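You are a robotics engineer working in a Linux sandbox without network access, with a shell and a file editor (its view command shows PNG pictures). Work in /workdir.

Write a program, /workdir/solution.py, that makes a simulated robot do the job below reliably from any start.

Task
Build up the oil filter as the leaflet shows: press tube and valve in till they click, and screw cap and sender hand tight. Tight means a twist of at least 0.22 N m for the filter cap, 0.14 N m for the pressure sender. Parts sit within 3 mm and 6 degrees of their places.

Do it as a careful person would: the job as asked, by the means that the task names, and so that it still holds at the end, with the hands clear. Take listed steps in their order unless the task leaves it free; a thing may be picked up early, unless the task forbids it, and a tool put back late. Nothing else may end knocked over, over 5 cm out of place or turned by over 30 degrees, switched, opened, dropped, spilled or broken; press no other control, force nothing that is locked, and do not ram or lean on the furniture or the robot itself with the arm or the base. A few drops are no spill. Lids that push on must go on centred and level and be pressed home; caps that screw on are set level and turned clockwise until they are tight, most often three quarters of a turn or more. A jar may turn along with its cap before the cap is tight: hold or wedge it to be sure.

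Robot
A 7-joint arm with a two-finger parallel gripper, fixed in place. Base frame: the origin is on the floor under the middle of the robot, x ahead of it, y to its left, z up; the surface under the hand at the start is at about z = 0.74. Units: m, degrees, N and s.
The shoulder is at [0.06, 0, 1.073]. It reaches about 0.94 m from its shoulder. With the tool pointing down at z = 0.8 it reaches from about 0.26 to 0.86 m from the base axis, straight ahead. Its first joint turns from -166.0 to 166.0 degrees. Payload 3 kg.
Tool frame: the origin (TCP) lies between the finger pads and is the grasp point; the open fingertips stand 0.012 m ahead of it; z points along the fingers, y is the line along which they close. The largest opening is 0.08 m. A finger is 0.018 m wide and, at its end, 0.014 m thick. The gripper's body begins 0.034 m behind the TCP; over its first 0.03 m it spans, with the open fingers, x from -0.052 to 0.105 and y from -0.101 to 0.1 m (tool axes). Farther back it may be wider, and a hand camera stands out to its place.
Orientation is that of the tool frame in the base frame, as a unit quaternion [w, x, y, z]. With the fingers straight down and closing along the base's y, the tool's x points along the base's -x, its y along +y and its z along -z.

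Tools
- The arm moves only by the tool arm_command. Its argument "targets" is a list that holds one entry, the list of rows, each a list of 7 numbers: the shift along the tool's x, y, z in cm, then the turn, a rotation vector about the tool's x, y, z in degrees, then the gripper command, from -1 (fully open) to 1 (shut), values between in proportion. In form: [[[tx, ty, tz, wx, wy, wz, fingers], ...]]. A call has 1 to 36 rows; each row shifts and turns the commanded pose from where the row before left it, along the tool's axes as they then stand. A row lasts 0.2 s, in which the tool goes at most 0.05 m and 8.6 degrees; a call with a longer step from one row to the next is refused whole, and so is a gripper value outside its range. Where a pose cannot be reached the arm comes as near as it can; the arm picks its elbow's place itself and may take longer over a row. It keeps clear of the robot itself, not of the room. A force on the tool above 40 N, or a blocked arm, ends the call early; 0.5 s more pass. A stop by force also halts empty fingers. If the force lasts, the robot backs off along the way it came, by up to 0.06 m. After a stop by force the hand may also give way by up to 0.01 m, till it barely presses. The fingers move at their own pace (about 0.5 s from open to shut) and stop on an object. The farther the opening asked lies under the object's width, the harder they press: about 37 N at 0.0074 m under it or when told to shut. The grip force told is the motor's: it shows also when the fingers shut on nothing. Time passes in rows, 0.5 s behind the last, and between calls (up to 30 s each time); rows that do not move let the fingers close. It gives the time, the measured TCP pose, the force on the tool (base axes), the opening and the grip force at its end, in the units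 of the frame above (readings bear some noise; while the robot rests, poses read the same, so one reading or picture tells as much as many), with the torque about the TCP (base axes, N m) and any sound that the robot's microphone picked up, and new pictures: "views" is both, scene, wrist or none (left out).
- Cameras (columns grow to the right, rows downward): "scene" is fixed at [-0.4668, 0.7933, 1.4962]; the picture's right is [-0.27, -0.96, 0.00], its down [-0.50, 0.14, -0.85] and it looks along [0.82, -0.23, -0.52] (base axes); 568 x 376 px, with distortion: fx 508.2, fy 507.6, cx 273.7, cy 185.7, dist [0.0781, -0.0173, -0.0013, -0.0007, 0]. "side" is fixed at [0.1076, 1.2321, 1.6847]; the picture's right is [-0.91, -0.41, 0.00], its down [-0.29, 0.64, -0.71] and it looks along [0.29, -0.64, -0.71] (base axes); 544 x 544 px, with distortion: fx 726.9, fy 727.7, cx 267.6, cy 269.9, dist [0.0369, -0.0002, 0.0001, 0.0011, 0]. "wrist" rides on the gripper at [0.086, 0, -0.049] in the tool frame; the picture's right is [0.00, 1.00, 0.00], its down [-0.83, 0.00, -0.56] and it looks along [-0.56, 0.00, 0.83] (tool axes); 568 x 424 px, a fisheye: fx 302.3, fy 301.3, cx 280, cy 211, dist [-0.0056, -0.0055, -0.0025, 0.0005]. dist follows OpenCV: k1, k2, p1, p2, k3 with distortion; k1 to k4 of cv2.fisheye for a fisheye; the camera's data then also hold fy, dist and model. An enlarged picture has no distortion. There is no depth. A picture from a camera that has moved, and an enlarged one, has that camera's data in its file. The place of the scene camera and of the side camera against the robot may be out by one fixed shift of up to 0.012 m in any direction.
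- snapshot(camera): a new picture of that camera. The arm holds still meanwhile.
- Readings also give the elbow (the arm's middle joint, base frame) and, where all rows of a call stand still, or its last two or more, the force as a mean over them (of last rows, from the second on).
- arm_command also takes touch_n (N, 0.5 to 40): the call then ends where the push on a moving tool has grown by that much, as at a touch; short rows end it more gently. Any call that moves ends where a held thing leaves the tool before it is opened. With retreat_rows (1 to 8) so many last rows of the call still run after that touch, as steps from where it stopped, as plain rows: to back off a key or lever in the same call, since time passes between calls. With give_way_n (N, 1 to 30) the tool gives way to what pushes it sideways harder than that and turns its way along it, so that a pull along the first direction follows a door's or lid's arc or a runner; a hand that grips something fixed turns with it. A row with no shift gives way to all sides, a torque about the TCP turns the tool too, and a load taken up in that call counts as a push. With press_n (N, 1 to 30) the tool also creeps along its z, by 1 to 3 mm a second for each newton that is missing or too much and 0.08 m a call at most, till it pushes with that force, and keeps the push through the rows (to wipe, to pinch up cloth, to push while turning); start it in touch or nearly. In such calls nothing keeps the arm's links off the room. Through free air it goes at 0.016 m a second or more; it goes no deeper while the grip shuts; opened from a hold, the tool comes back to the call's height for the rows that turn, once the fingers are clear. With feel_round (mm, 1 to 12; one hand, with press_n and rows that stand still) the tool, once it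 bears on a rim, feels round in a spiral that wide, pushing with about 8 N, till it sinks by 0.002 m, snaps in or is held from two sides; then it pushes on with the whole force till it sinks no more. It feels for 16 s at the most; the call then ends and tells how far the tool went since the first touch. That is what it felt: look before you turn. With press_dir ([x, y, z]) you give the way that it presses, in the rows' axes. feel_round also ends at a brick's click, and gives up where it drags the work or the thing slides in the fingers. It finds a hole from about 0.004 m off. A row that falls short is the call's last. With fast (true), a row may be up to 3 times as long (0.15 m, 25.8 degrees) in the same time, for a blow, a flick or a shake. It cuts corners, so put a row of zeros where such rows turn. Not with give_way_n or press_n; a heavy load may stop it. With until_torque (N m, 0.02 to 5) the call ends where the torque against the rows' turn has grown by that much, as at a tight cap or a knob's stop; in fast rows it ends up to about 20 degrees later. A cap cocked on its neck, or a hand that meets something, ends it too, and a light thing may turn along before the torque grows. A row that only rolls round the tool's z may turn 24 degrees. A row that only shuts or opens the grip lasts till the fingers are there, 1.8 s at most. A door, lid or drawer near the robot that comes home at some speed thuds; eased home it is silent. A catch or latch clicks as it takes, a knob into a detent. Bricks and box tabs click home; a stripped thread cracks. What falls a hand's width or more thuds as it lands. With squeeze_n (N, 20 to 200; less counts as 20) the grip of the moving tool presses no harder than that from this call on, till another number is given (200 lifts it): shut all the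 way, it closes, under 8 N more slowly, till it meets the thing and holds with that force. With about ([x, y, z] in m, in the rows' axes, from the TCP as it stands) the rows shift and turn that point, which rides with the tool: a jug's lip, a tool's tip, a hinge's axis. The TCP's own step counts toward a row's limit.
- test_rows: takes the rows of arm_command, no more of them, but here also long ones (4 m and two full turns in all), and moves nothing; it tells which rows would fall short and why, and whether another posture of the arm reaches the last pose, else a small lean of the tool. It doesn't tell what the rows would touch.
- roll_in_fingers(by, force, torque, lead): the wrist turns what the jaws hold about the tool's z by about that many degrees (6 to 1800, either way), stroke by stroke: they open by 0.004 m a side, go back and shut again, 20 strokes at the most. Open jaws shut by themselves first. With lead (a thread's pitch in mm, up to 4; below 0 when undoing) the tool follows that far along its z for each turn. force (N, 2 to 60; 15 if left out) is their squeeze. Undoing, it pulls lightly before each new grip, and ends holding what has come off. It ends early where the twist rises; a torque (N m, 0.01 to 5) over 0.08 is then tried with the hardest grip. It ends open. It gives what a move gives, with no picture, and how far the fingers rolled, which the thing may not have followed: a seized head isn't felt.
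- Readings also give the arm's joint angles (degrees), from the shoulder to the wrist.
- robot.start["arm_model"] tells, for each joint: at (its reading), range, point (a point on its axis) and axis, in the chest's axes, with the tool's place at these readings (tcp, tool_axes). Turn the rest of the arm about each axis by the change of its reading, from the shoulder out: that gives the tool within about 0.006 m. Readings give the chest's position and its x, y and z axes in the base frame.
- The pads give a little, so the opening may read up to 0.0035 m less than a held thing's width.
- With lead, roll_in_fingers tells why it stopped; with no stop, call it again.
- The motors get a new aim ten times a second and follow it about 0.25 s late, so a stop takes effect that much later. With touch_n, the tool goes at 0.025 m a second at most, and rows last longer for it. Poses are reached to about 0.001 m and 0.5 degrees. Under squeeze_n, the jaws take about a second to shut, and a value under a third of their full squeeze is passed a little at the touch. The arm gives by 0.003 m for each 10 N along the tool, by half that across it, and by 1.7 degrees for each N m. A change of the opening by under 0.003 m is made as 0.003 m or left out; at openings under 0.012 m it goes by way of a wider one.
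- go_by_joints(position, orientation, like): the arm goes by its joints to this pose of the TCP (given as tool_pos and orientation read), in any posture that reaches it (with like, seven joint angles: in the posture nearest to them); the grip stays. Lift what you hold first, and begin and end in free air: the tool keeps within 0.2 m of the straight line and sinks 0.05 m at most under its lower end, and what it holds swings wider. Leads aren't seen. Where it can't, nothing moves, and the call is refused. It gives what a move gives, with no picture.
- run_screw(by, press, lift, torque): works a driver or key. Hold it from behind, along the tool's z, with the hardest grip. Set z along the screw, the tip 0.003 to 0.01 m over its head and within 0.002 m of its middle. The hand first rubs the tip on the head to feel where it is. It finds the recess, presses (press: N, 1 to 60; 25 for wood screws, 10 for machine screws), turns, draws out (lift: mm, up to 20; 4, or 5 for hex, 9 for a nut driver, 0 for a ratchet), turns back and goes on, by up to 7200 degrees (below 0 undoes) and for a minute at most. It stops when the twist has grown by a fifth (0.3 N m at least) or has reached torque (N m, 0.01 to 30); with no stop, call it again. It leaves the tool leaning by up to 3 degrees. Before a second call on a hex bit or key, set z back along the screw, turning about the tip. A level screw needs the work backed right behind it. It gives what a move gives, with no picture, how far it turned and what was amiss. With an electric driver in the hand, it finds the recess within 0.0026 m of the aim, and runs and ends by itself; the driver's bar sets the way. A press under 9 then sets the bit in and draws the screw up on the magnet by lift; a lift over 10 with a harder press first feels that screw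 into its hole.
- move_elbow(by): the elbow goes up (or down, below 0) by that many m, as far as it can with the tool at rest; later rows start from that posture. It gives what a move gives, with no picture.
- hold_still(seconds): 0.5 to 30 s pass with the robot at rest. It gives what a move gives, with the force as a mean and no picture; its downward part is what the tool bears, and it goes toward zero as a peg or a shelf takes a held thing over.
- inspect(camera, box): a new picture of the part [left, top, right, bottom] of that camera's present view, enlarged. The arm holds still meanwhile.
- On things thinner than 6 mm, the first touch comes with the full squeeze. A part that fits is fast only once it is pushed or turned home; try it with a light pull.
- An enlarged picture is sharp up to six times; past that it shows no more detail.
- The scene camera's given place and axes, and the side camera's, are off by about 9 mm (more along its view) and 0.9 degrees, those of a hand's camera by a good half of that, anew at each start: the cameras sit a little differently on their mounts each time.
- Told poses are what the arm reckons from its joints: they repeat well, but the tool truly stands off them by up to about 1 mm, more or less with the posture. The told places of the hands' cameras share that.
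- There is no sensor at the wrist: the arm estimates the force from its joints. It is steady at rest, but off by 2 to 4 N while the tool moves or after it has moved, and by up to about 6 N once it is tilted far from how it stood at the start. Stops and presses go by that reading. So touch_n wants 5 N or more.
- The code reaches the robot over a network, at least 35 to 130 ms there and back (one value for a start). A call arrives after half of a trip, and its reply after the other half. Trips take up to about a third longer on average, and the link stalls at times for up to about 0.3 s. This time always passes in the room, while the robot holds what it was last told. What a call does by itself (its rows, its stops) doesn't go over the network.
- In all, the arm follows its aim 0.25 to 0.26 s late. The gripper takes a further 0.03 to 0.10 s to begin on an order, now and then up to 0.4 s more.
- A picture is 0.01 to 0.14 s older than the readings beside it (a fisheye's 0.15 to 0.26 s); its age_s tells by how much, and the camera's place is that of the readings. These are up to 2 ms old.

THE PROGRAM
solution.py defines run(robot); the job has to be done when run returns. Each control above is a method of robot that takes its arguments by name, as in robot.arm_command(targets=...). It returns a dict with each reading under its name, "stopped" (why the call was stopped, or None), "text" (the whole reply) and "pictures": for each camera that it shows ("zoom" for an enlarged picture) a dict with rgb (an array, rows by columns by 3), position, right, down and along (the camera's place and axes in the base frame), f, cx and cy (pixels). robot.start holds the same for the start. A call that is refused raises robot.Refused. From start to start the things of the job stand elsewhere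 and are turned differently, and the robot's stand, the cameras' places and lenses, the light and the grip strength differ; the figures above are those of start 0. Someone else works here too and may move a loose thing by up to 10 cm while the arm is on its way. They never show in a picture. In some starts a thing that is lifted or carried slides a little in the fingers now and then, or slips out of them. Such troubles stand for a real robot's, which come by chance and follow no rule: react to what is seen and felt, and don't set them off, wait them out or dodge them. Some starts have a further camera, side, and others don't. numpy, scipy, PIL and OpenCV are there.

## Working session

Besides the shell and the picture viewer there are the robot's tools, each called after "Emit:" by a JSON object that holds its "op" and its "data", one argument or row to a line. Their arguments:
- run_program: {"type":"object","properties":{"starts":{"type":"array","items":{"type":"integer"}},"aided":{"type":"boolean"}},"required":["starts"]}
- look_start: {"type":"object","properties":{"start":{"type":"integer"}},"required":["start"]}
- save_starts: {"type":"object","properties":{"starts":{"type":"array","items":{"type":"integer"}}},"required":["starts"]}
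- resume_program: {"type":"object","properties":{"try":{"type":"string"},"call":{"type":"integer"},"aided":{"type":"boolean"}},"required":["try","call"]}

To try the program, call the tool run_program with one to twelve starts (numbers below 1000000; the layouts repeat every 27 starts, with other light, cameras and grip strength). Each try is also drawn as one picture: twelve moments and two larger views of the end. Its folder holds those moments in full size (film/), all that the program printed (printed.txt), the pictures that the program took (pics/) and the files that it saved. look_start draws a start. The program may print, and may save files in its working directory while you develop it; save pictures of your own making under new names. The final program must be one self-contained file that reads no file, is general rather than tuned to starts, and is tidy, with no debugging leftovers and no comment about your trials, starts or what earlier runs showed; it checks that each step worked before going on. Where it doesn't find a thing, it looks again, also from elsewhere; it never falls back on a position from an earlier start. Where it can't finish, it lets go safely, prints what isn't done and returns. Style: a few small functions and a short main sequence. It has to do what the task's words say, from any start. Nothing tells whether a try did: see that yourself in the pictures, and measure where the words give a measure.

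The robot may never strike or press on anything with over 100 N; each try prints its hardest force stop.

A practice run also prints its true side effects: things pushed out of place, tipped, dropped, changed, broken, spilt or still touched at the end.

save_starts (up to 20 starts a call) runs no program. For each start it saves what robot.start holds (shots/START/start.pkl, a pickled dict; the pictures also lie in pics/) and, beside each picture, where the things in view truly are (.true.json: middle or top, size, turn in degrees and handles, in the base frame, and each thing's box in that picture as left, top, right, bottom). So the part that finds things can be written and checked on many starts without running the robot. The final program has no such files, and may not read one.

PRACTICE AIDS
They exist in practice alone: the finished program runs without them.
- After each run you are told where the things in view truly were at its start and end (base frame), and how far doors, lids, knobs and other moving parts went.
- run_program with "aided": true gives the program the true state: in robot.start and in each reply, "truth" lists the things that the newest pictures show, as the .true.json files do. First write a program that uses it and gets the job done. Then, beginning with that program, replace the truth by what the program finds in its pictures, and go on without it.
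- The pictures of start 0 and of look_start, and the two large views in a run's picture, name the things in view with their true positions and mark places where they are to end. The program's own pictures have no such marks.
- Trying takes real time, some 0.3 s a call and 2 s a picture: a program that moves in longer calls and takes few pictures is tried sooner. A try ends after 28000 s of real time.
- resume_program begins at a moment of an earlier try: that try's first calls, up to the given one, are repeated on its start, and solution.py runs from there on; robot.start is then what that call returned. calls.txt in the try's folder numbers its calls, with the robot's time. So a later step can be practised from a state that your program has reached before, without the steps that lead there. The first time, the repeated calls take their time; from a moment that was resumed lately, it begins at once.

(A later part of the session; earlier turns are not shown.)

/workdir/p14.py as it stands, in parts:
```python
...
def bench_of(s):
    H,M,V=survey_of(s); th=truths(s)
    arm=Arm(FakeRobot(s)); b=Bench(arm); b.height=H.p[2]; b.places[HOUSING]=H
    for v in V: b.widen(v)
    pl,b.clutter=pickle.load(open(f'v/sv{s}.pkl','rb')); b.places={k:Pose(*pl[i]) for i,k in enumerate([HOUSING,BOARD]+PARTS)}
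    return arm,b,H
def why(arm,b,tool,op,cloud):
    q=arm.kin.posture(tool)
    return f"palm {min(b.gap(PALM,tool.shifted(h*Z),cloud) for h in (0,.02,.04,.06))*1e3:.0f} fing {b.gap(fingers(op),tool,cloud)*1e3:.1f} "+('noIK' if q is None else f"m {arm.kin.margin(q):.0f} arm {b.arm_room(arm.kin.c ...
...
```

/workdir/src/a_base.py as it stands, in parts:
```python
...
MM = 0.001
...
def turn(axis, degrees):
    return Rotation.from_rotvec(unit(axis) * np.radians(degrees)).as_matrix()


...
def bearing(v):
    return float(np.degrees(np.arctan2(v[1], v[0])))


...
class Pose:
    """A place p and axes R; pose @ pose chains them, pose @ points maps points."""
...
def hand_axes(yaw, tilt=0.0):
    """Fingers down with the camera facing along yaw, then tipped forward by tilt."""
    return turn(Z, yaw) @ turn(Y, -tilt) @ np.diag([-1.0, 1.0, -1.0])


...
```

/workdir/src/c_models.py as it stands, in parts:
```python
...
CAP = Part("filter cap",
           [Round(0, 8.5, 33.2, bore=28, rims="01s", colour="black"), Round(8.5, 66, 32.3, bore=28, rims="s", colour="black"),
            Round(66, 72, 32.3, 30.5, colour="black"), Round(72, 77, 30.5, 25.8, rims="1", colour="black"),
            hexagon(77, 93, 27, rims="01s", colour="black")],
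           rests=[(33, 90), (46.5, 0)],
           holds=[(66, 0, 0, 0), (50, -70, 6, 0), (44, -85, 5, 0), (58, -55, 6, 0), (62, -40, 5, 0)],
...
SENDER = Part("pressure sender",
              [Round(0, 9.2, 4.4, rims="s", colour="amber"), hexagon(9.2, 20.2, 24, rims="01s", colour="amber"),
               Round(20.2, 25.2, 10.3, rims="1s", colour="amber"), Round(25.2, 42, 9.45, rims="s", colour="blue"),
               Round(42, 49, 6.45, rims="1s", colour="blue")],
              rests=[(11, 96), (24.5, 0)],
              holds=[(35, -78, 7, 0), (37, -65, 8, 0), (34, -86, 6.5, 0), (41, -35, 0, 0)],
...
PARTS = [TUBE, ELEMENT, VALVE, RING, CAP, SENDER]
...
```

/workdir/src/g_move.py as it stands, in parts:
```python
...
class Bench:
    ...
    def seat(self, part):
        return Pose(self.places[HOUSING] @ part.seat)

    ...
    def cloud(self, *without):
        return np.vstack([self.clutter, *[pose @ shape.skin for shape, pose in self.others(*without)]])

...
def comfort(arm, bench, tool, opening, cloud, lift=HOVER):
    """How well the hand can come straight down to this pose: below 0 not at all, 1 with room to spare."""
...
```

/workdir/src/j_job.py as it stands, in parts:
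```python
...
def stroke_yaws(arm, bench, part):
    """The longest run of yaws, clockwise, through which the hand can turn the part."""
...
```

```bash
cd /workdir && cat src/h_find.py src/i_carry.py
```

```text
# ---------------------------------------------------------------- finding the housing

ANY_WAY = np.diag([0.01, 0.01, 0.01, 0.05, 0.05, 0.05])


def sweep(arm, bench):
    """Views from where the hand is, and from other places over the table."""
    yield arm.look()
    for side in (0, -30, 30, -60, 60, -15, 15, -45, 45):
        middle = bench.bounds.points[bench.bounds.vertices].mean(0)
        try:
            go_to_see(arm, bench, 0.68 * heading(bearing(middle) + side) + bench.height * Z, 0.46, pitch=60)
        except NoWay:
            continue
        yield arm.look()


def spot_housing(bench, view, least):
    bench.widen(view)
    cells = bench.cells((-0.9, -0.9), (0.9, 0.9), 0.01)
    cells = cells[np.abs(np.linalg.norm(cells[..., :2], axis=2) - 0.6) < 0.3]
    score, guess = scan(HOUSING, Pose(-HOUSING.middle * [1, 1, 0]), range(0, 360, 15), cells, [view])[0]
    debug("spot", score, guess.p, bearing(guess.R[:, 0]))
    if score < least:
        raise NotSeen("the housing")
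    return guess


def hand_eye(sightings, guess):
    """The housing's pose and the camera's mount that best suit the sightings: the tool's pose and what the camera saw."""
    def unpack(x):
        return guess.nudged(np.r_[x[:3], 0, 0, x[3]]), CAMERA.nudged(x[4:])

    def misfit(x):
        housing, mount = unpack(x)
        errors = [housing.step_to(tool @ mount @ seen) / np.repeat([0.6 * MM, 0.004], 3) for tool, seen in sightings]
        return np.r_[np.ravel(errors), x[4:] / np.repeat([6 * MM, 0.008], 3)]

    return unpack(least_squares(misfit, np.zeros(10)).x)


def measure_housing(arm, bench, guess):
    """Takes the housing's pose and the camera's mount from pictures from several sides."""
    go_to_see(arm, bench, guess @ HOUSING.middle, 0.36, pitch=60)
    guess, sightings = spot_housing(bench, arm.look(), 0.25), []
    shifts = lattice([-0.03, -0.03, 0], [0.031, 0.031, MM], 3 * MM).reshape(-1, 3)
    for distance, side, pitch in ((0.33, 0, 42), (0.25, 75, 52), (0.25, -75, 52), (0.21, 0, 68), (0.36, 0, 60)):
        go_to_see(arm, bench, guess @ HOUSING.middle, distance, side, pitch)
        view = arm.look(guess @ HOUSING.middle, 0.11)
        nearer = guess.shifted(shifts[likeness(HOUSING, guess, shifts, [view], 300).argmax()])
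        pose, score = align(HOUSING, nearer, ANY_WAY, [view], 4 * MM, rounds=8)
        debug("  cal", score, pose.p)
        if score > 0.7:
            sightings.append((view.tool, view.camera.inv @ pose))
            guess, arm.mount = hand_eye(sightings, guess)
        elif not sightings:
            break
    if len(sightings) < 4:
        arm.mount = CAMERA
        raise NotSeen("the housing")
    debug("housing", guess.p, bearing(guess.R[:, 0]), CAMERA.step_to(arm.mount) * 1000)
    bench.height, bench.places[HOUSING] = guess.p[2], guess


def find_housing(arm, bench):
    for view in sweep(arm, bench):
        with suppress(NoWay, NotSeen):
            return measure_housing(arm, bench, spot_housing(bench, view, 0.36))
    raise NotSeen("the housing")


# ---------------------------------------------------------------- finding the parts

def overview(arm, bench, wider):
    """Whole pictures of the table round the housing."""
    stations = [(-0.15, 0.05, 60), (0.04, 0.05, 72), (0.22, 0.05, 60)]
    if wider:
        stations += [(0.35, -0.1, 70), (0.05, -0.15, 80), (-0.3, -0.1, 70)]
    views = []
    for along, out, pitch in stations:
        target = bench.places[HOUSING] @ (along * X)
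        with suppress(NoWay):
            go_to_see(arm, bench, target + out * heading(bearing(target)), 0.43, pitch=pitch)
            views.append(arm.look())
            bench.widen(views[-1])
    if not views:
        raise NoWay("there is no place to look from")
    return views


def resting_ways(pose):
    """How a thing that rests about like this may be off: in x and y, turned two ways, and in height and tilt."""
    ways = np.diag([0.004, 0.004, 0.002, 0.04, 0.04, 0.15])
    return np.vstack([ways[[0, 1, 5]], np.r_[0, 0, 0, 0.3 * pose.z], ways[2:5]])


def candidates(bench, part, views, cells, best, freedom):
    """The poses in which the part may rest on these cells, with their merit (2 at the best), the likeliest first."""
    found, others = [], bench.others(part)
    guesses = [entry for rest in part.rests
               for entry in scan(part, rest, [0] if rest.z[2] > 0.9 else range(0, 360, 15), cells, views, best)]
    for colours, guess in guesses:
        sunk = [other.distance(place.inv @ guess @ part.skin) < -1.5 * MM for other, place in others if other != BOARD]
        if colours > max(0.15, 0.5 * max(score for score, _ in guesses)) and np.any(sunk, axis=0).mean() < 0.15:
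            pose, edges = align(part, guess, resting_ways(guess)[:freedom], views, 2 * MM, others, rounds=5)
            found.append((colours + edges, pose, colours, edges))
    return sorted(found, key=lambda entry: -entry[0])


def place_board(bench, views):
    """Finds how the board is turned under the ring."""
    middle = bench.places[RING].p * [1, 1, 0] + bench.height * Z
    ways = np.diag([0.003, 0.003, 0, 0, 0, 0.15])[[0, 1, 5]]
    nearest = min(views, key=lambda view: np.linalg.norm(view.camera.p - middle))
    fits = [align(BOARD, Pose(middle, turn(Z, yaw)), ways, [nearest], 4 * MM, rounds=3) for yaw in range(0, 360, 12)]
    bench.places[BOARD] = align(BOARD, max(fits, key=lambda fit: fit[1])[0], ways, views, 2 * MM, rounds=3)[0]
    debug("board", sorted([round(float(f[1]), 2) for f in fits])[::-1][:6], bearing(bench.places[BOARD].R[:, 0]))


def map_clutter(bench, views):
    """Points on whatever else is on the table. What hides a long stretch of it is a leaflet that leans back;
    the rest counts as low."""
    housing, step = bench.places[HOUSING], 0.005
    away = Pose(housing.p, frame(Z, housing.R[:, 0] * np.sign(housing.R[:, 1] @ housing.p)))
    cells = bench.cells((-0.6, -0.35), (0.6, 0.6), step, away)
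    wood = np.array([view.shows(cells, "wood") for view in views])
    known = np.array([view.cover(bench.others(), 5)[view.spots(cells)] for view in views])
    bare = ndimage.binary_opening((wood > 0.4).any(0), np.ones((3, 3)))
    on_table = depth_in(ConvexHull(cells[bare][:, :2]), cells) > 0
    taken = ndimage.binary_opening(((wood > 0) & ~known).any(0) & ~bare & on_table, np.ones((3, 3)))
    long = ndimage.binary_opening(~bare, np.ones((1, 44)))
    long = ndimage.binary_dilation(long, np.ones((7, 1))) & ~bare
    rising = np.zeros(taken.shape)
    for j in range(1, rising.shape[1]):
        card = long[:, j] & (taken[:, j] | (rising[:, j - 1] > 0))
        rising[card, j] = np.maximum(rising[card, j - 1], 0.015) + 1.75 * step
    heights = np.maximum(0.05 * taken, ndimage.grey_closing(rising.clip(0, 0.28), (15, 1)))
    beside = ndimage.minimum_filter(heights, 5)
    return np.vstack([(cells + z * Z)[::2, ::2][((heights >= z) & (beside < z + 0.01))[::2, ::2]]
                      for z in np.arange(0.01, 0.285, 0.01)])


def survey(bench, parts, views, reach):
    """Notes where these loose parts and the other things are. Returns the places where each part may be."""
    middle = bench.places[HOUSING] @ (0.08 * X)
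    cells, found = bench.ground(middle, reach, 0.005), {}
    for part in parts:
        bench.places.pop(part, None)
    for part in sorted(parts, key=lambda part: -part.radius):
        entries = candidates(bench, part, views, cells, best=3, freedom=4)
        debug("survey", part.name, *[(round(float(m), 2), round(angle_between(p.z, Z)), (p @ part.middle * 1000).round()) for m, p, *_ in entries[:2]])
        found[part] = [pose for merit, pose, *_ in entries if merit > 0.8]
        if found[part]:
            bench.places[part] = found[part][0]
    if found.get(RING) and bench.places[RING].p[2] > bench.height + 0.015:
        place_board(bench, views)
    bench.clutter = map_clutter(bench, views)
    return found


def close_views(arm, bench, part, pose, pitch):
    """Enlarged pictures, from two sides, of where the part may be."""
    views = []
    for side in (35, -35):
        go_to_see(arm, bench, pose @ part.middle, 0.19 + part.radius, side, pitch)
        views.append(arm.look(pose @ part.middle, 0.04 + 0.8 * part.radius))
    return views


def squared(part, pose):
    """The pose set upright if it nearly is, with its x axis away from the robot, or else up."""
    axes = frame(Z, pose.p) if angle_between(pose.z, Z) < 6 else frame(pose.z, Z)
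    return Pose(pose @ part.middle, axes) @ Pose(-part.middle)


def measure(arm, bench, part, guesses):
    """Looks closely at the places where the part may be, and notes its pose."""
    for guess in guesses[:3]:
        bench.places.pop(part, None)
        views = close_views(arm, bench, part, guess, 58)
        found = candidates(bench, part, views, bench.ground(guess @ part.middle, 0.02, 0.003), best=1, freedom=7)
        debug("measure", part.name, *[(round(float(c), 2), round(float(e), 2), round(angle_between(p.z, Z))) for _, p, c, e in found],
              found and found[0][1] @ part.middle * 1000)
        if found and found[0][0] > 1.15:
            bench.places[part] = found[0][1]
            return
    raise NotSeen("the " + part.name)


def height_over_seat(arm, bench, part):
    """How high the part stands over its seat; None if it does not stand there."""
    seat = bench.seat(part)
    bench.places.pop(part, None)
    arm.grip(OPEN)
    views = close_views(arm, bench, part, seat, 48)
    guesses = [seat.shifted(rise * Z) for rise in np.arange(0, part.sits - part.seat[2] + 2 * MM, 4 * MM)]
    pose, edges = max((align(part, guess, resting_ways(guess), views, 1.5 * MM, bench.others()) for guess in guesses),
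                      key=lambda fit: fit[1])
    colours = likeness(part, pose, np.zeros((1, 3)), views, 300)[0]
    off = pose @ part.middle - seat @ part.middle
    debug("seat", part.name, edges, colours, off * 1000, angle_between(pose.z, Z))
    if edges < 0.55 or colours < 0.15:
        return None
    bench.places[part] = pose
    return off[2] if np.hypot(*off[:2]) < 2.5 * MM and angle_between(pose.z, Z) < 6 else None


# ---------------------------------------------------------------- taking and carrying the parts

FINGERTIPS = Pose(0.012 * Z, hand_axes(0))


def easiest(arm, bench, pose, hold, opening, cloud, lift=HOVER):
    """The most comfortable tool pose with this hold on a round thing in this pose: its comfort, and the pose."""
    best = (-1.0, None)
    for spin in sorted(range(-180, 180, 10), key=abs):
        tool, cost = pose @ Pose(R=turn(Z, spin)) @ hold, abs(spin) / 1000
        if tool.z[2] < 0.1 and best[0] < 1 - cost:
            best = max(best, (comfort(arm, bench, tool, opening, cloud, lift) * (1 - cost), tool), key=lambda entry: entry[0])
    return best


def plan(arm, bench, part, holds, target):
    """The best way to take the part and have it at the target: its comfort, and the tool's poses here and there."""
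    best, pose, cloud = (0.0, None, None), squared(part, bench.places[part]), bench.cloud(part)
    for rank, hold in enumerate(holds):
        if best[0] < 0.9 - 0.03 * rank:
            ease, take = easiest(arm, bench, pose, hold, part.opening, cloud)
            if ease > best[0]:
                ease_there, give = easiest(arm, bench, squared(part, target), hold, part.width + 4 * MM, cloud)
                best = max(best, (min(ease, ease_there) * (1 - 0.03 * rank), take, give), key=lambda entry: entry[0])
    return best


def pick(arm, bench, part, take):
    """Takes the part with the tool in this pose, and lifts it."""
    pose = bench.places[part]
    arm.grip(OPEN)
    travel(arm, bench, take.shifted(HOVER * Z))
    view = arm.look(pose @ part.middle, 0.025 + 0.8 * part.radius)
    seen, edges = align(part, pose, resting_ways(pose)[:2], [view], 1.5 * MM, bench.others(part))
    debug("hover", edges, (seen.p - pose.p) * 1000)
    if edges < 0.55:
        raise Trouble("it is no longer where it was")
    take = take.shifted(seen.p - pose.p)
    arm.grip(part.opening)
    arm.line(take, 0.01, touch_n=8)
    if arm.pose.p[2] > take.p[2] + 3 * MM:
        raise Trouble("the hand met something")
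    if arm.stopped:
        arm.ease_off()
    arm.grip(0, 20)
    debug("grip", arm.width, (arm.pose.p - take.p) * 1000, arm.force)
    if abs(arm.width - part.width) > 3 * MM:
        raise Trouble("the fingers did not close on it")
    arm.load, arm.held = part, arm.pose.inv @ seen
    arm.grip(0, part.squeeze)
    arm.shift(HOVER * Z, 0.015)
    check_load(arm)


def check_load(arm):
    if arm.width < arm.load.width / 2:
        arm.load = None
        raise Trouble("it slipped out of the fingers")


def see_load(arm, bench):
    """Measures how the part sits in the fingers. Returns how far the housing then seems off its place."""
    part, pose = arm.load, arm.pose @ arm.held
    check_load(arm)
    view = arm.look(pose @ (part.middle / 2), 0.035 + 0.8 * part.radius)
    shifts = np.c_[arm.pose.R.T * [[2 * MM], [MM], [2 * MM]], np.zeros((3, 3))]
    turns = arm.pose.R.T * [[0.02], [0.05], [0.02]]
    ways = np.vstack([shifts, np.c_[np.cross(turns, pose.p - arm.pose.p), turns], resting_ways(pose)[3]])
    seen, edges = max((align(part, pose.shifted(-slid * Z), ways, [view], 2 * MM, bench.others(part))
                       for slid in (0, 5 * MM, 10 * MM)), key=lambda fit: fit[1])
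    housing = bench.places[HOUSING]
    there, found = align(HOUSING, housing, ANY_WAY[:2] / 10, [view], MM, [(part, seen), *bench.others(part, HOUSING)], 4)
    step = pose.step_to(seen).reshape(2, 3) @ arm.pose.R
    debug("load", edges, "tool mm", step[0] * 1000, "deg", np.degrees(step[1]), "housing", found, (there.p - housing.p) * 1000)
    if edges < 0.5:
        raise Trouble("it is not seen in the fingers")
    arm.held = arm.pose.inv @ seen
    return (there.p - housing.p) * (found > 0.6)


def hold_at(arm, goal, **options):
    """Moves the load's origin to the goal's, and its axis onto the goal's."""
    now = arm.aim @ arm.held
    righted = Rotation.align_vectors([goal.z], [now.z])[0].as_matrix() @ now.R
    arm.line(Pose(goal.p, righted) @ arm.held.inv, 0.01, 3, **options)


def release(arm, opening):
    arm.ease_off()
    arm.load = None
    arm.grip(opening)


def put_down(arm, bench, tool):
    """Sets the load down with the tool in about this pose."""
    part = arm.load
    travel(arm, bench, tool.shifted(HOVER * Z))
    check_load(arm)
    arm.line(tool.shifted(-MM * Z), 0.01, touch_n=7)
    bench.places[part] = arm.pose @ arm.held
    release(arm, part.opening)
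    arm.shift(HOVER * Z, 0.015)


# ---------------------------------------------------------------- freeing parts that are hemmed in

def hemmed_in(arm, bench, part):
    """Whether the part will be hard to take once those before it are in."""
    earlier, pose = PARTS[:PARTS.index(part)], squared(part, bench.places[part])
    cloud = np.vstack([bench.cloud(part, *earlier), *[bench.seat(other) @ other.skin for other in earlier]])
    return all(easiest(arm, bench, pose, hold, part.opening, cloud)[0] < 0.25 for hold in part.holds)


def open_spots(bench, part, middle, reach):
    """Places on the table round a point, the most open and handy first."""
    cloud, cells = bench.cloud(part)[::7], bench.ground(middle, reach, 0.02)
    room = np.linalg.norm(cells[:, None, :2] - cloud[cloud[:, 2] > bench.height + 0.015, :2], axis=2).min(1)
    room = np.minimum(room, depth_in(bench.bounds, cells)).clip(0, 0.13)
    return cells[np.argsort(0.2 * np.abs(np.linalg.norm(cells[:, :2], axis=1) - 0.58) - room)]


def spare_holds(part):
    """Holds on a lying part that serve only to move it aside."""
    holds = [Pose([back, 0, part.holds[-2].p[2]], hand_axes(0, tilt) @ turn(Z, side))
             for tilt, side, back in product((-90, -110, -130, -70), (180, 0), (6 * MM, 11 * MM))]
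    return [hold for hold in holds if PALM.distance(hold.inv @ part.skin).min() > 2 * MM]


def carry_aside(arm, bench, part):
    pose = squared(part, bench.places[part])
    lying, spot = pose.z[2] < 0.7, open_spots(bench, part, bench.places[HOUSING].p, 0.26)[0]
    for yaw in (180, 120, -120):
        rest = Pose(spot, turn(Z, bearing(spot) + yaw - bearing(pose.z))) @ Pose(R=pose.R) @ Pose(-part.middle)
        rest = rest.shifted((spot[2] - (rest @ part.skin)[:, 2].min()) * Z)
        ease, take, give = plan(arm, bench, part, part.holds + spare_holds(part) * int(lying), rest)
        debug("aside", part.name, yaw, ease)
        if ease > 0.2:
            pick(arm, bench, part, take)
            return put_down(arm, bench, give)
    raise NoWay("the hand cannot get at it")


def drag_aside(arm, bench, part):
    """Draws the part out into the open under the tips of the shut fingers."""
    pose, cloud = bench.places[part], bench.cloud(part)
    skin = pose @ part.skin
    top = skin[skin[:, 2] > skin[:, 2].max() - 1.5 * MM].mean(0)
    tall = cloud[(cloud[:, 2] > skin[:, 2].min() + 4 * MM) & (np.linalg.norm(cloud - top, axis=1) < 0.2)]
    for spot in open_spots(bench, part, top, 0.1)[:40]:
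        steps = np.linspace(0.05, 1, 20)[:, None] * (spot - top) * [1, 1, 0]
        if any(part.distance(pose.inv @ (tall - step)).min(initial=1) < -MM for step in steps):
            continue
        passed = np.vstack([cloud[np.linalg.norm(cloud - top, axis=1) < 0.4] - step for step in steps[::4]])
        ease, tool = easiest(arm, bench, Pose(top, frame(Z, top)), FINGERTIPS, 0, np.vstack([cloud, passed]))
        debug("drag", part.name, ease, steps[-1])
        if ease > 0.1:
            touch_with_fingertips(arm, bench, tool)
            arm.shift(steps[-1], 4 * MM, press_n=6)
            return arm.shift(HOVER * Z, 0.015)
    raise NoWay("the hand cannot get at it")


def touch_with_fingertips(arm, bench, tool):
    arm.grip(0, 20)
    travel(arm, bench, tool.shifted(HOVER * Z))
    arm.line(tool.shifted(0.01 * Z), 0.01, touch_n=8)
    if not arm.stopped:
        arm.line(tool.shifted(-4 * MM * Z), 2 * MM, touch_n=7)


def move_aside(arm, bench, part, guesses):
    measure(arm, bench, part, guesses)
    try:
        carry_aside(arm, bench, part)
    except NoWay:
        if arm.load:
            raise
        drag_aside(arm, bench, part)
```

```bash
cd /workdir && cat src/j_job.py dbg.py mk.sh dev.py devlib.py p13.py p14.py p15.py p16.py
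```

```text
# ---------------------------------------------------------------- putting the parts in

def load_height(arm, bench):
    return (arm.pose @ arm.held).p[2] - bench.height


def line_up(arm, bench, give):
    """Brings the load over its seat, and down to just above where it goes in."""
    part, seat = arm.load, bench.seat(arm.load)
    tops = [(pose @ shape.outline)[:, 2].max() for shape, pose in bench.others(part)
            if np.linalg.norm((pose.p - seat.p)[:2]) < 0.01]
    clear = max(tops + [bench.height + part.mouth]) + 0.018
    travel(arm, bench, give.shifted((clear - (give @ arm.held).p[2]) * Z))
    for height in (clear, bench.height + part.mouth + 5 * MM):
        hold_at(arm, Pose([*seat.p[:2], height]), touch_n=8)
        if arm.stopped and load_height(arm, bench) > part.mouth + 0.01:
            raise Trouble("it met something on its way")
        seat = bench.seat(part).shifted(see_load(arm, bench))
        hold_at(arm, Pose([*seat.p[:2], height]))


def lower(arm, bench):
    """Lowers the load till it bears, and feels for the hole if it is on the rim."""
    part, arm.clicked = arm.load, False
    arm.shift((part.seat[2] - 2 * MM - load_height(arm, bench)) * Z, 3 * MM, touch_n=7)
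    debug("lowered", load_height(arm, bench) * 1000, arm.force, arm.clicked)
    if load_height(arm, bench) > part.sits:
        arm.press(8, feel_round=4)
        debug("felt", load_height(arm, bench) * 1000, arm.force, arm.stopped, arm.pose.p)
    check_load(arm)
    if load_height(arm, bench) > part.sits:
        raise Trouble("it did not go in")


def press_till_click(arm):
    for force in (12, 18, 24, 30):
        if not arm.clicked:
            arm.press(force)
            debug(" press", force, arm.force, arm.pose.p * 1000, arm.clicked)
    if not arm.clicked:
        arm.shift(-0.02 * Z, 3 * MM)
        debug(" shove", arm.force, arm.pose.p * 1000, arm.clicked, arm.stopped)


def drop_ring(arm, bench):
    """Lets the ring go just over the element, where the fingers end, and sees that it falls."""
    arm.shift((RING.mouth - load_height(arm, bench)) * Z, 3 * MM)
    pose = arm.pose @ arm.held
    release(arm, RING.width + 4 * MM)
    for _ in range(8):
        clings = likeness(RING, pose, lattice([-0.003] * 3, [0.004] * 3, 0.003).reshape(-1, 3), [arm.look(pose.p, 0.07)], 300).max()
        debug("clings", clings)
        if clings < 0.3:
            return
        arm.follow([arm.aim.shifted(0.006 * Z), arm.aim] * 4)


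def set_in(arm, bench, give):
    """Sets the load on its seat, presses it home if it is one that clicks, and lets go."""
    part = arm.load
    line_up(arm, bench, give)
    if part is RING:
        drop_ring(arm, bench)
    else:
        lower(arm, bench)
        if part in CLICKING:
            press_till_click(arm)
        release(arm, min(OPEN, part.opening + 0.012))
        debug("released", arm.force, (arm.pose.p - arm.aim.p) * 1000)
    bench.places[part] = bench.seat(part)
    arm.shift(HOVER * Z, 0.012)


def push_home(arm, bench, part):
    """Presses a part that stands too high on its seat with the tips of the shut fingers."""
    top = bench.places[part] @ (2 * part.middle)
    tool = easiest(arm, bench, Pose(top, frame(Z, top)), FINGERTIPS, 0, bench.cloud(part))[1]
    if tool is None:
        raise NoWay("the hand cannot get at it")
    arm.clicked = False
    touch_with_fingertips(arm, bench, tool)
    press_till_click(arm)
    arm.shift(HOVER * Z, 0.012)


# ---------------------------------------------------------------- screwing

class Thread:
    """How a part is screwed: the hold and the opening round it, the pitch (m), and the twist to end with (N m)."""

    def __init__(self, hold, opening, pitch, twist):
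        self.hold, self.opening, self.pitch, self.twist = hold, opening, pitch, twist


CLICKING = (TUBE, VALVE)
THREADS = {CAP: Thread(Pose(0.067 * Z, hand_axes(0)), OPEN, 3 * MM, 0.55),
           SENDER: Thread(Pose(0.027 * Z, hand_axes(0, -35)), 0.04, 1.6 * MM, 0.45)}


def stroke_yaws(arm, bench, part):
    """The longest run of yaws, clockwise, through which the hand can turn the part."""
    thread, cloud, runs = THREADS[part], bench.cloud(part), [[]]
    yaws = range(360, 0, -8)
    free = [comfort(arm, bench, bench.seat(part) @ Pose(R=turn(Z, yaw)) @ thread.hold, thread.opening, cloud, 0.02) > 0.5
            for yaw in yaws]
    for yaw, fine in zip([*yaws] * 2, free * 2):
        runs = runs[:-1] + [runs[-1] + [yaw]] if fine else runs + [[]]
    run = max(runs, key=len)[:35]
    debug("stroke", run[:1], len(run), bearing(bench.places[HOUSING].R[:, 0]))
    if len(run) < 8:
        raise NoWay("there is no room to turn it")
    return run


def tighten(arm, thread, idle):
    """Turns on by small steps; whether the twist grew enough, or the stalled hexagon began to prise the fingers open."""
    narrowest = arm.width
    for _ in range(28):
        arm.line(Pose(arm.aim.p, turn(Z, -2) @ arm.aim.R), spin=1.01, rest=2)
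        narrowest = min(narrowest, arm.width)
        debug("   creep", arm.torque[2] - idle, arm.width, arm.force)
        if arm.torque[2] - idle > thread.twist or arm.width > narrowest + 1.5 * MM:
            return True
    return False


def screw(arm, bench, part):
    """Turns the part down stroke by stroke; whether it came tight."""
    thread, seat, yaws = THREADS[part], bench.seat(part), stroke_yaws(arm, bench, part)
    height, sink = bench.places[part].p[2] - seat.p[2], thread.pitch * 8 / 360

    def tools(heights):
        return [seat @ Pose(max(z, 0) * Z, turn(Z, yaw)) @ thread.hold for yaw, z in zip(yaws, heights)]

    arm.grip(thread.opening)
    travel(arm, bench, tools([height + HOVER])[0])
    arm.line(tools([height])[0], 0.01, touch_n=8)
    if arm.stopped:
        raise Trouble("the hand met something")
    stiff = tight = False
    for _ in range(int((height + 1.5 * thread.pitch) / sink / (len(yaws) - 1)) + 4):
        idle = arm.torque[2]
        arm.grip(0)
        if arm.width < thread.opening / 2:
            raise Trouble("the fingers did not close on it")
        if stiff:
            tight, stiff = tighten(arm, thread, idle), False
        else:
            arm.follow(tools(height - sink * np.arange(len(yaws))), until_torque=0.35)
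            stiff = bool(arm.stopped)
        turned = int((yaws[0] - bearing(-arm.aim.R[:, 0]) + 12) % 360 - 12) // 8
        height -= sink * turned
        debug(" stroke", turned * 8, height * 1000, arm.width, arm.force, arm.torque[2], (arm.stopped or "")[:50])
        closed = arm.torque[2]
        arm.grip(thread.opening)
        if tight:
            debug(" twist", closed - arm.torque[2])
            break
        arm.follow(tools([height] * (max(turned, 0) + 1))[::-1])
    arm.shift(HOVER * Z, 0.012)
    return tight


# ---------------------------------------------------------------- the job

ATTEMPTS = 8


def look_over(arm, bench, part):
    """Finds the part and those that come after it; from more places if it is not seen at first."""
    loose = PARTS[PARTS.index(part):]
    arm.grip(OPEN)
    found = survey(bench, loose, overview(arm, bench, bench.missed), 0.6 if bench.missed else 0.4)
    return {other: poses for other, poses in found.items() if poses}


def fetch(arm, bench, part):
    """Takes up the part, after moving aside what is hemmed in. Returns the tool's pose for setting it in."""
    found = look_over(arm, bench, part)
    for other in found:
        while other in found and other is not RING and bench.moves[other] < 3 and hemmed_in(arm, bench, other):
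            bench.moves[other] += 1
            with suppress(NoWay):
                move_aside(arm, bench, other, found[other])
            found = look_over(arm, bench, part)
    bench.missed = True
    measure(arm, bench, part, found.get(part, []))
    bench.missed = False
    rise = (part.mouth if part is RING else part.sits) - part.seat[2]
    ease, take, give = plan(arm, bench, part, part.holds, bench.seat(part).shifted(rise * Z))
    debug("plan", ease, take and (bearing(-take.R[:, 0]), angle_between(take.z, -Z), bearing(-give.R[:, 0]), angle_between(give.z, -Z)))
    if take is None:
        raise NoWay("the hand cannot get at it")
    pick(arm, bench, part, take)
    return give


def let_go(arm, bench):
    """Puts back what the hand carries, and lifts the hand clear."""
    if arm.load and arm.width > arm.load.width / 2:
        with suppress(Trouble):
            arm.shift(HOVER * Z, 0.012)
            return put_down(arm, bench, bench.places[arm.load] @ arm.held.inv)
    release(arm, min(OPEN, arm.width + 0.012))
    arm.shift(HOVER * Z, 0.012)


def install(arm, bench, part):
    """Gets the part onto its seat and fast, looking at it after each attempt; whether that worked."""
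    height, tight = None, False
    for _ in range(ATTEMPTS):
        debug("=====", part.name, height, tight, "t", time.time() - T0)
        try:
            if height is None:
                set_in(arm, bench, fetch(arm, bench, part))
            elif part in THREADS:
                tight = screw(arm, bench, part)
            else:
                push_home(arm, bench, part)
        except Trouble as trouble:
            print(f"{part.name}: {trouble}")
            debug("TROUBLE", trouble, arm.stopped)
            let_go(arm, bench)
        with suppress(Trouble):
            height = height_over_seat(arm, bench, part)
        if height is not None and height < 1.5 * MM and (tight or part not in THREADS):
            return True
    return False


def main(robot):
    arm = Arm(robot)
    bench, left = Bench(arm), list(PARTS)
    try:
        find_housing(arm, bench)
        while left and install(arm, bench, left[0]):
            left.pop(0)
    except Trouble as trouble:
        print(trouble)
    print("not done: " + ", ".join(part.name for part in left) if left else "the filter is built up")


# ---- development logging
import pickle, time, sys
np.set_printoptions(precision=3, suppress=True, linewidth=170)
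LOG = []
T0 = time.time()
_look = Arm.look
def _logged(self, at=None, radius=None):
    v = _look(self, at, radius)
    cam = dict(v.lens); cam['rgb'] = cv2.imencode('.png', v.rgb)[1]
    f = sys._getframe(1)
    LOG.append(dict(tag=f.f_code.co_name, by=f.f_back.f_code.co_name, cam=cam, p=v.tool.p, w=v.opening, table=v.table,
                    mount=(self.mount.p, self.mount.R), held=self.load and (self.held.p, self.held.R), load=self.load and self.load.name,
                    places={NAME(k): (p.p, p.R) for k, p in BENCH[0].places.items()}))
    debug('  [pic %d %s]' % (len(LOG) - 1, LOG[-1]['tag']), end='')
    return v
Arm.look = _logged
BENCH = []
_init = Bench.__init__
def _binit(self, arm):
    _init(self, arm); BENCH.append(self)
Bench.__init__ = _binit
def NAME(k): return 'housing' if k is HOUSING else 'board' if k is BOARD else k.name
_note = Arm.note
def _noted(self, reply):
    _note(self, reply)
    if reply.get('heard') or 'heard' in reply['text']: debug('  HEARD', reply.get('heard'), 't', reply['t'])
    if reply['stopped'] and 'grew' not in reply['stopped'] and 'grown' not in reply['stopped']: debug('  STOP', reply['stopped'][:150], 't', reply['t'], self.force)
Arm.note = _noted
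def debug(*a, end='\n'):
    print(*[round(float(x),3) if isinstance(x,(float,np.floating)) else x for x in a],file=DBG,flush=True,end=end)
DBG=open('debug.txt','w')
def run(robot):
    try:
        main(robot)
    finally:
        pickle.dump(dict(views=LOG), open('log.pkl', 'wb')); debug('time',time.time()-T0)
cat src/[a-z]_*.py dbg.py > solution.py
import pickle,glob,json,time,os,sys
for f in sorted(glob.glob('src/[a-k]_*.py')): exec(compile(open(f).read(),f,'exec'))
from mont import montage
np.set_printoptions(precision=2,suppress=True,linewidth=170)
exec(open('devlib.py').read())
def table_of(rgb):
    t=tones(rgb).reshape(-1,3); return np.median(t[t[:,1]+t[:,2]>0.35],axis=0)
def draw(view,items,scale=2,im=None,col=(0,0,255),others=()):
    if im is None: im=cv2.resize(view.rgb[...,::-1],None,fx=scale,fy=scale,interpolation=cv2.INTER_CUBIC)
    for shape,pose in items:
        P,T=visible_edges(shape,pose,view,others)
        for u in view.pixels(pose@P):
            cv2.circle(im,tuple(int(round(c*8)) for c in (u+0.5)*scale-0.5),6,col,-1,cv2.LINE_AA,3)
    return im
def flip(im): return im[::-1,::-1].copy()
def startview(s):
    d=pickle.load(open(f'shots/{s}/start.pkl','rb')); p=d['pictures']['wrist']
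    return View(p,d['tool_pos'],0.08,CAMERA,table_of(p['rgb']))
PAL=dict(wood=(90,130,170),white=(255,255,255),grey=(130,130,130),black=(20,20,20),navy=(130,50,0),blue=(255,150,0),green=(0,255,0),cream=(255,150,255),amber=(0,230,255),brown=(0,0,200),spring=(200,255,200))
def classes(v): return np.uint8(v.colours@np.array([PAL[k] for k in COLOURS]))
def truths(s):
    th={}
    for f in glob.glob(f'shots/{s%27}/pics/*.true.json'):
        for t in json.load(open(f))['things']: th[t['name']]=t
    return th
def backproject(view,uv,z):
    from scipy.optimize import least_squares
    c=view.camera; g=c.p+c.z*(z-c.p[2])/c.z[2]
    r=least_squares(lambda x:view.pixels(np.r_[x,z])-uv,g[:2]); return np.r_[r.x,z]
H0=Pose([0.44139,0.49112,0.73955],turn(Z,-44.44))
M0=CAMERA.nudged(np.array([-4.38,-3.92,1.86,-3.41,4.92,-7.43])*MM)
def debug(*a): print(*[round(float(x),3) if isinstance(x,(float,np.floating)) else x for x in a])
def load(path):
    D=pickle.load(open(path+'/log.pkl','rb'))
    D['views']=[(d['tag'],View(d['cam'],d['p'],d['w'],Pose(*d['mount']),d['table'])) for d in D['views']]
    return D
class FakeRobot:
    def __init__(s,k): s.start=pickle.load(open(f'shots/{k%27}/start.pkl','rb')); s.start.setdefault('stopped',None); s.start.setdefault('text','')
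def survey_of(s):
    run=glob.glob(f'runs/03[34]_start{s}')[-1]; D=load(run)
    if os.path.exists(run+'/cal.pkl'): H,M=[Pose(*a) for a in pickle.load(open(run+'/cal.pkl','rb'))]
    else: H=Pose(*D['housing']); v=D['views'][-1][1]; M=v.tool.inv@v.camera
    V=[v for t,v in D['views'] if t=='overview']
    for v in V: v.camera=v.tool@M
    return H,M,V

def oldlog(path):
    L=pickle.load(open(path+'/log.pkl','rb')); T=startview(0).table
    return [(d['tag'],View(d['cam'],d['p'],round(d['w'],3),M0,T)) for d in L]
FREE=np.diag([.005,.005,.003,.05,.05,.05])
exec(open('dev.py').read())
def pick(arm,b,part,take): pass
def put_down(arm,b,give): pass
def touch_with_fingertips(*a): pass
for s in [int(a) for a in sys.argv[1:]]:
    H,M,V=survey_of(s); th=truths(s)
    arm=Arm(FakeRobot(s)); b=Bench(arm); b.height=H.p[2]; b.places[HOUSING]=H; arm.shift=lambda *a,**k:None
    for v in V: b.widen(v)
    d=debug; debug=lambda *a:None; survey(b,PARTS,V,0.4); debug=d
    print('--',s)
    for part in PARTS:
        if part is not RING and hemmed_in(arm,b,part):
            try: carry_aside(arm,b,part)
            except NoWay:
                try: drag_aside(arm,b,part)
                except NoWay: print('no drag')
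for k in PARTS: b.places[k]=b.seat(k)
stroke_yaws(arm,b,SENDER); b.places.pop(SENDER); stroke_yaws(arm,b,CAP)
exec(open('dev.py').read())
def bench_of(s):
    H,M,V=survey_of(s); th=truths(s)
    arm=Arm(FakeRobot(s)); b=Bench(arm); b.height=H.p[2]; b.places[HOUSING]=H
    for v in V: b.widen(v)
    pl,b.clutter=pickle.load(open(f'v/sv{s}.pkl','rb')); b.places={k:Pose(*pl[i]) for i,k in enumerate([HOUSING,BOARD]+PARTS)}
    return arm,b,H
def why(arm,b,tool,op,cloud):
    q=arm.kin.posture(tool)
    return f"palm {min(b.gap(PALM,tool.shifted(h*Z),cloud) for h in (0,.02,.04,.06))*1e3:.0f} fing {b.gap(fingers(op),tool,cloud)*1e3:.1f} "+('noIK' if q is None else f"m {arm.kin.margin(q):.0f} arm {b.arm_room(arm.kin.chain(q)[1],cloud)*1e3:.0f}")
if __name__=='__main__':
  for s,part in ((4,SENDER),(22,SENDER),(7,CAP)):
    arm,b,H=bench_of(s); p=squared(part,b.places[part]); print(s,(p@part.middle-H.p)[2]*1e3,angle_between(p.z,Z),bearing(p.z))
    for h in part.holds: print('  ',why(arm,b,p@h,part.opening,b.cloud(part)))
  for k in PARTS[:5]: b.places[k]=b.seat(k)
  for h in SENDER.holds[:3]:
    print([ (sp,why(arm,b,squared(SENDER,seat_target(b,SENDER))@Pose(R=turn(Z,sp))@h,0.023,b.cloud(SENDER))) for sp in range(-180,180,30)])
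exec(open('p14.py').read().split("if __name__")[0])
arm,b,H=bench_of(6); th=truths(6)
p=Pose(np.array(th['bypass valve']['centre'])*[1,1,0]+(H.p[2]+0.006)*Z); print(H.inv@p.p*1e3)
cloud=b.cloud(VALVE); cloud=cloud[np.linalg.norm(cloud-p.p,axis=1)<0.2]; R=[]
for h,tilt,x in product((24,27,29),(0,-25,25),(0,-4,4,-7,7)):
    hold=Pose(np.array([x,0,h])*MM,hand_axes(0,tilt))
    for sp in range(0,360,10):
        t=p@Pose(R=turn(Z,sp))@hold
        f=b.gap(fingers(0.027),t,cloud)
        if f>0: R.append((round(f*1e3,1),round(b.gap(PALM,t,cloud)*1e3),h,tilt,x,sp))
print(sorted([r for r in R if r[1]>3])[::-1][:14])
p=squared(SENDER,b.places[SENDER]); print(H.inv@(p@SENDER.middle)*1e3,H.R.T@p.z)
H,M,V=survey_of(6); D=load('runs/034_start6'); W=[v for t,v in D['views'] if t=='measure_housing'][-4:-1]
for v in W: v.camera=v.tool@M
montage([flip(draw(v,[(HOUSING,H)],1)) for v in W],3,'v/a.png')
exec(open('dev.py').read())
H,M,V=survey_of(6); D=load('runs/034_start6'); W=[v for t,v in D['views'] if t=='measure_housing'][-4:-1]
for v in W: v.camera=v.tool@M
def bp(k,u,v,z): return (H.inv@backproject(W[k],np.array([567-(u-568*k),567-v]),H.p[2]+z*MM)*1e3).round(1)
for z in (24,28,32): print(z,'ribs',bp(0,229,299,z),bp(0,395,287,z),bp(1,750,440,z),bp(1,888,413,z),bp(2,1292,367,z),bp(2,1414,368,z))
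print('bolts',bp(2,1213,370,12),bp(2,1613,436,12),bp(2,1618,228,12),bp(2,1275,183,12),bp(0,213,516,12),bp(1,641,434,12))
```

View /workdir/start0/pics/000_wrist.png

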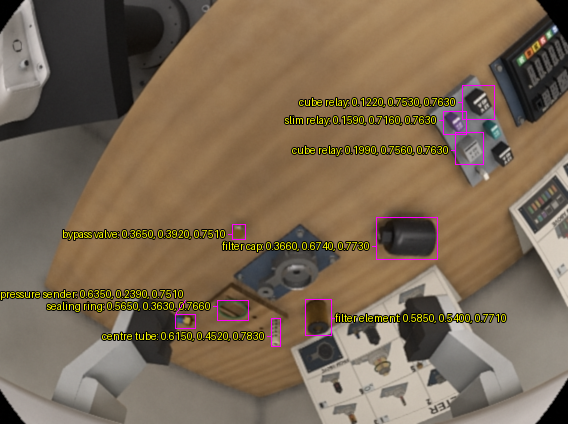

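```bash
cd /workdir && cat > p17.py <<'E'
exec(open('p14.py').read().split("if __name__")[0])
for s in (0,22):
  arm,b,H=bench_of(s)
  for k in PARTS: b.places[k]=b.seat(k)
  hy=bearing(H.R[:,0]); print('start',s,hy,bearing(H.p))
  for h,tilt in ((27,-35),(28,-25),(29,-45)):
    hold=Pose(h*MM*Z,hand_axes(0,tilt)); cloud=b.cloud(SENDER)
    print(h,tilt)
    for y in range(-100,101,20):
        t=b.seat(SENDER)@Pose(R=turn(Z,hy+y))@hold
        print('   ',y,why(arm,b,t,0.04,cloud),'%.2f'%comfort(arm,b,t,0.04,cloud,0.02))
  b.places.pop(SENDER); stroke_yaws(arm,b,CAP)
E
python p17.py
```

```text
start 0 -45.383251296456976 48.061983040109034
27 -35
    -100 palm -20 fing -1.5 m 12 arm -13 -2.09
    -80 palm -7 fing 2.7 m 11 arm 3 -1.04
    -60 palm 12 fing 5.5 m 22 arm 15 0.55
    -40 palm 18 fing 5.4 m 52 arm 25 1.00
    -20 palm 8 fing 5.4 m 61 arm 31 0.23
    0 palm 8 fing 5.5 m 59 arm 33 0.23
    20 palm 9 fing 5.4 m 55 arm 31 0.32
    40 palm 18 fing 5.4 m 50 arm 25 1.00
    60 palm 12 fing 5.5 m 46 arm 15 0.55
    80 palm -7 fing 2.7 m 43 arm 2 -1.04
    100 palm -20 fing -1.5 m 43 arm -13 -2.09
28 -25
    -100 palm -22 fing -1.5 m 27 arm -15 -2.27
    -80 palm -8 fing 1.5 m 27 arm -4 -1.05
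    -60 palm 5 fing 6.7 m 27 arm 7 -0.01
    -40 palm 10 fing 6.7 m 35 arm 14 0.39
    -20 palm -2 fing 6.7 m 48 arm 19 -0.60
    0 palm -9 fing 6.7 m 60 arm 21 -1.13
    20 palm -1 fing 6.7 m 58 arm 19 -0.48
    40 palm 10 fing 6.7 m 55 arm 14 0.39
    60 palm 5 fing 6.7 m 53 arm 7 -0.01
    80 palm -8 fing 1.5 m 51 arm -3 -1.05
    100 palm -22 fing -1.5 m 51 arm -15 -2.24
29 -45
    -100 palm -16 fing -1.5 noIK -1.75
    -80 palm -5 fing 3.7 noIK -0.87
    -60 palm 18 fing 5.8 m 7 arm 24 0.24
    -40 palm 25 fing 5.7 m 58 arm 29 1.00
    -20 palm 25 fing 5.7 m 60 arm 26 1.00
    0 palm 26 fing 5.8 m 56 arm 26 1.00
    20 palm 25 fing 5.7 m 50 arm 26 1.00
    40 palm 25 fing 5.7 m 44 arm 30 1.00
    60 palm 18 fing 5.8 m 37 arm 24 1.00
    80 palm -5 fing 3.8 m 32 arm 10 -0.87
    100 palm -16 fing -1.5 m 32 arm -8 -1.76
stroke [264] 35 -45.383
start 22 -45.0978970122073 52.31240398754101
27 -35
    -100 palm -20 fing -1.5 m 14 arm -13 -2.09
    -80 palm -7 fing 2.5 m 11 arm 2 -1.04
    -60 palm 12 fing 5.5 m 18 arm 15 0.55
    -40 palm 18 fing 5.4 m 48 arm 25 1.00
    -20 palm 8 fing 5.4 m 60 arm 31 0.23
    0 palm 8 fing 5.5 m 59 arm 33 0.23
    20 palm 9 fing 5.4 m 55 arm 31 0.32
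    40 palm 18 fing 5.4 m 51 arm 25 1.00
    60 palm 12 fing 5.5 m 46 arm 15 0.55
    80 palm -7 fing 2.6 m 43 arm 2 -1.04
    100 palm -20 fing -1.5 m 43 arm -13 -2.09
28 -25
    -100 palm -22 fing -1.5 m 28 arm -15 -2.27
    -80 palm -8 fing 1.6 m 27 arm -3 -1.05
    -60 palm 5 fing 6.7 m 29 arm 7 -0.01
    -40 palm 10 fing 6.7 m 34 arm 14 0.39
    -20 palm -2 fing 6.7 m 45 arm 19 -0.60
    0 palm -9 fing 6.7 m 57 arm 21 -1.13
    20 palm -1 fing 6.7 m 58 arm 19 -0.48
    40 palm 10 fing 6.7 m 56 arm 14 0.39
    60 palm 5 fing 6.7 m 53 arm 6 -0.01
    80 palm -8 fing 1.4 m 51 arm -4 -1.05
    100 palm -22 fing -1.5 m 51 arm -15 -2.24
29 -45
    -100 palm -16 fing -1.5 m 0 arm -9 -1.75
    -80 palm -5 fing 3.6 noIK -0.87
    -60 palm 18 fing 5.8 m 3 arm 25 -0.04
    -40 palm 29 fing 5.7 m 56 arm 32 1.00
    -20 palm 26 fing 5.7 m 61 arm 32 1.00
    0 palm 28 fing 5.8 m 57 arm 32 1.00
    20 palm 27 fing 5.7 m 51 arm 32 1.00
    40 palm 29 fing 5.7 m 45 arm 32 1.00
    60 palm 18 fing 5.8 m 38 arm 24 1.00
    80 palm -5 fing 3.9 m 32 arm 9 -0.87
    100 palm -16 fing -1.5 m 30 arm -9 -1.76
stroke [272] 35 -45.098
```

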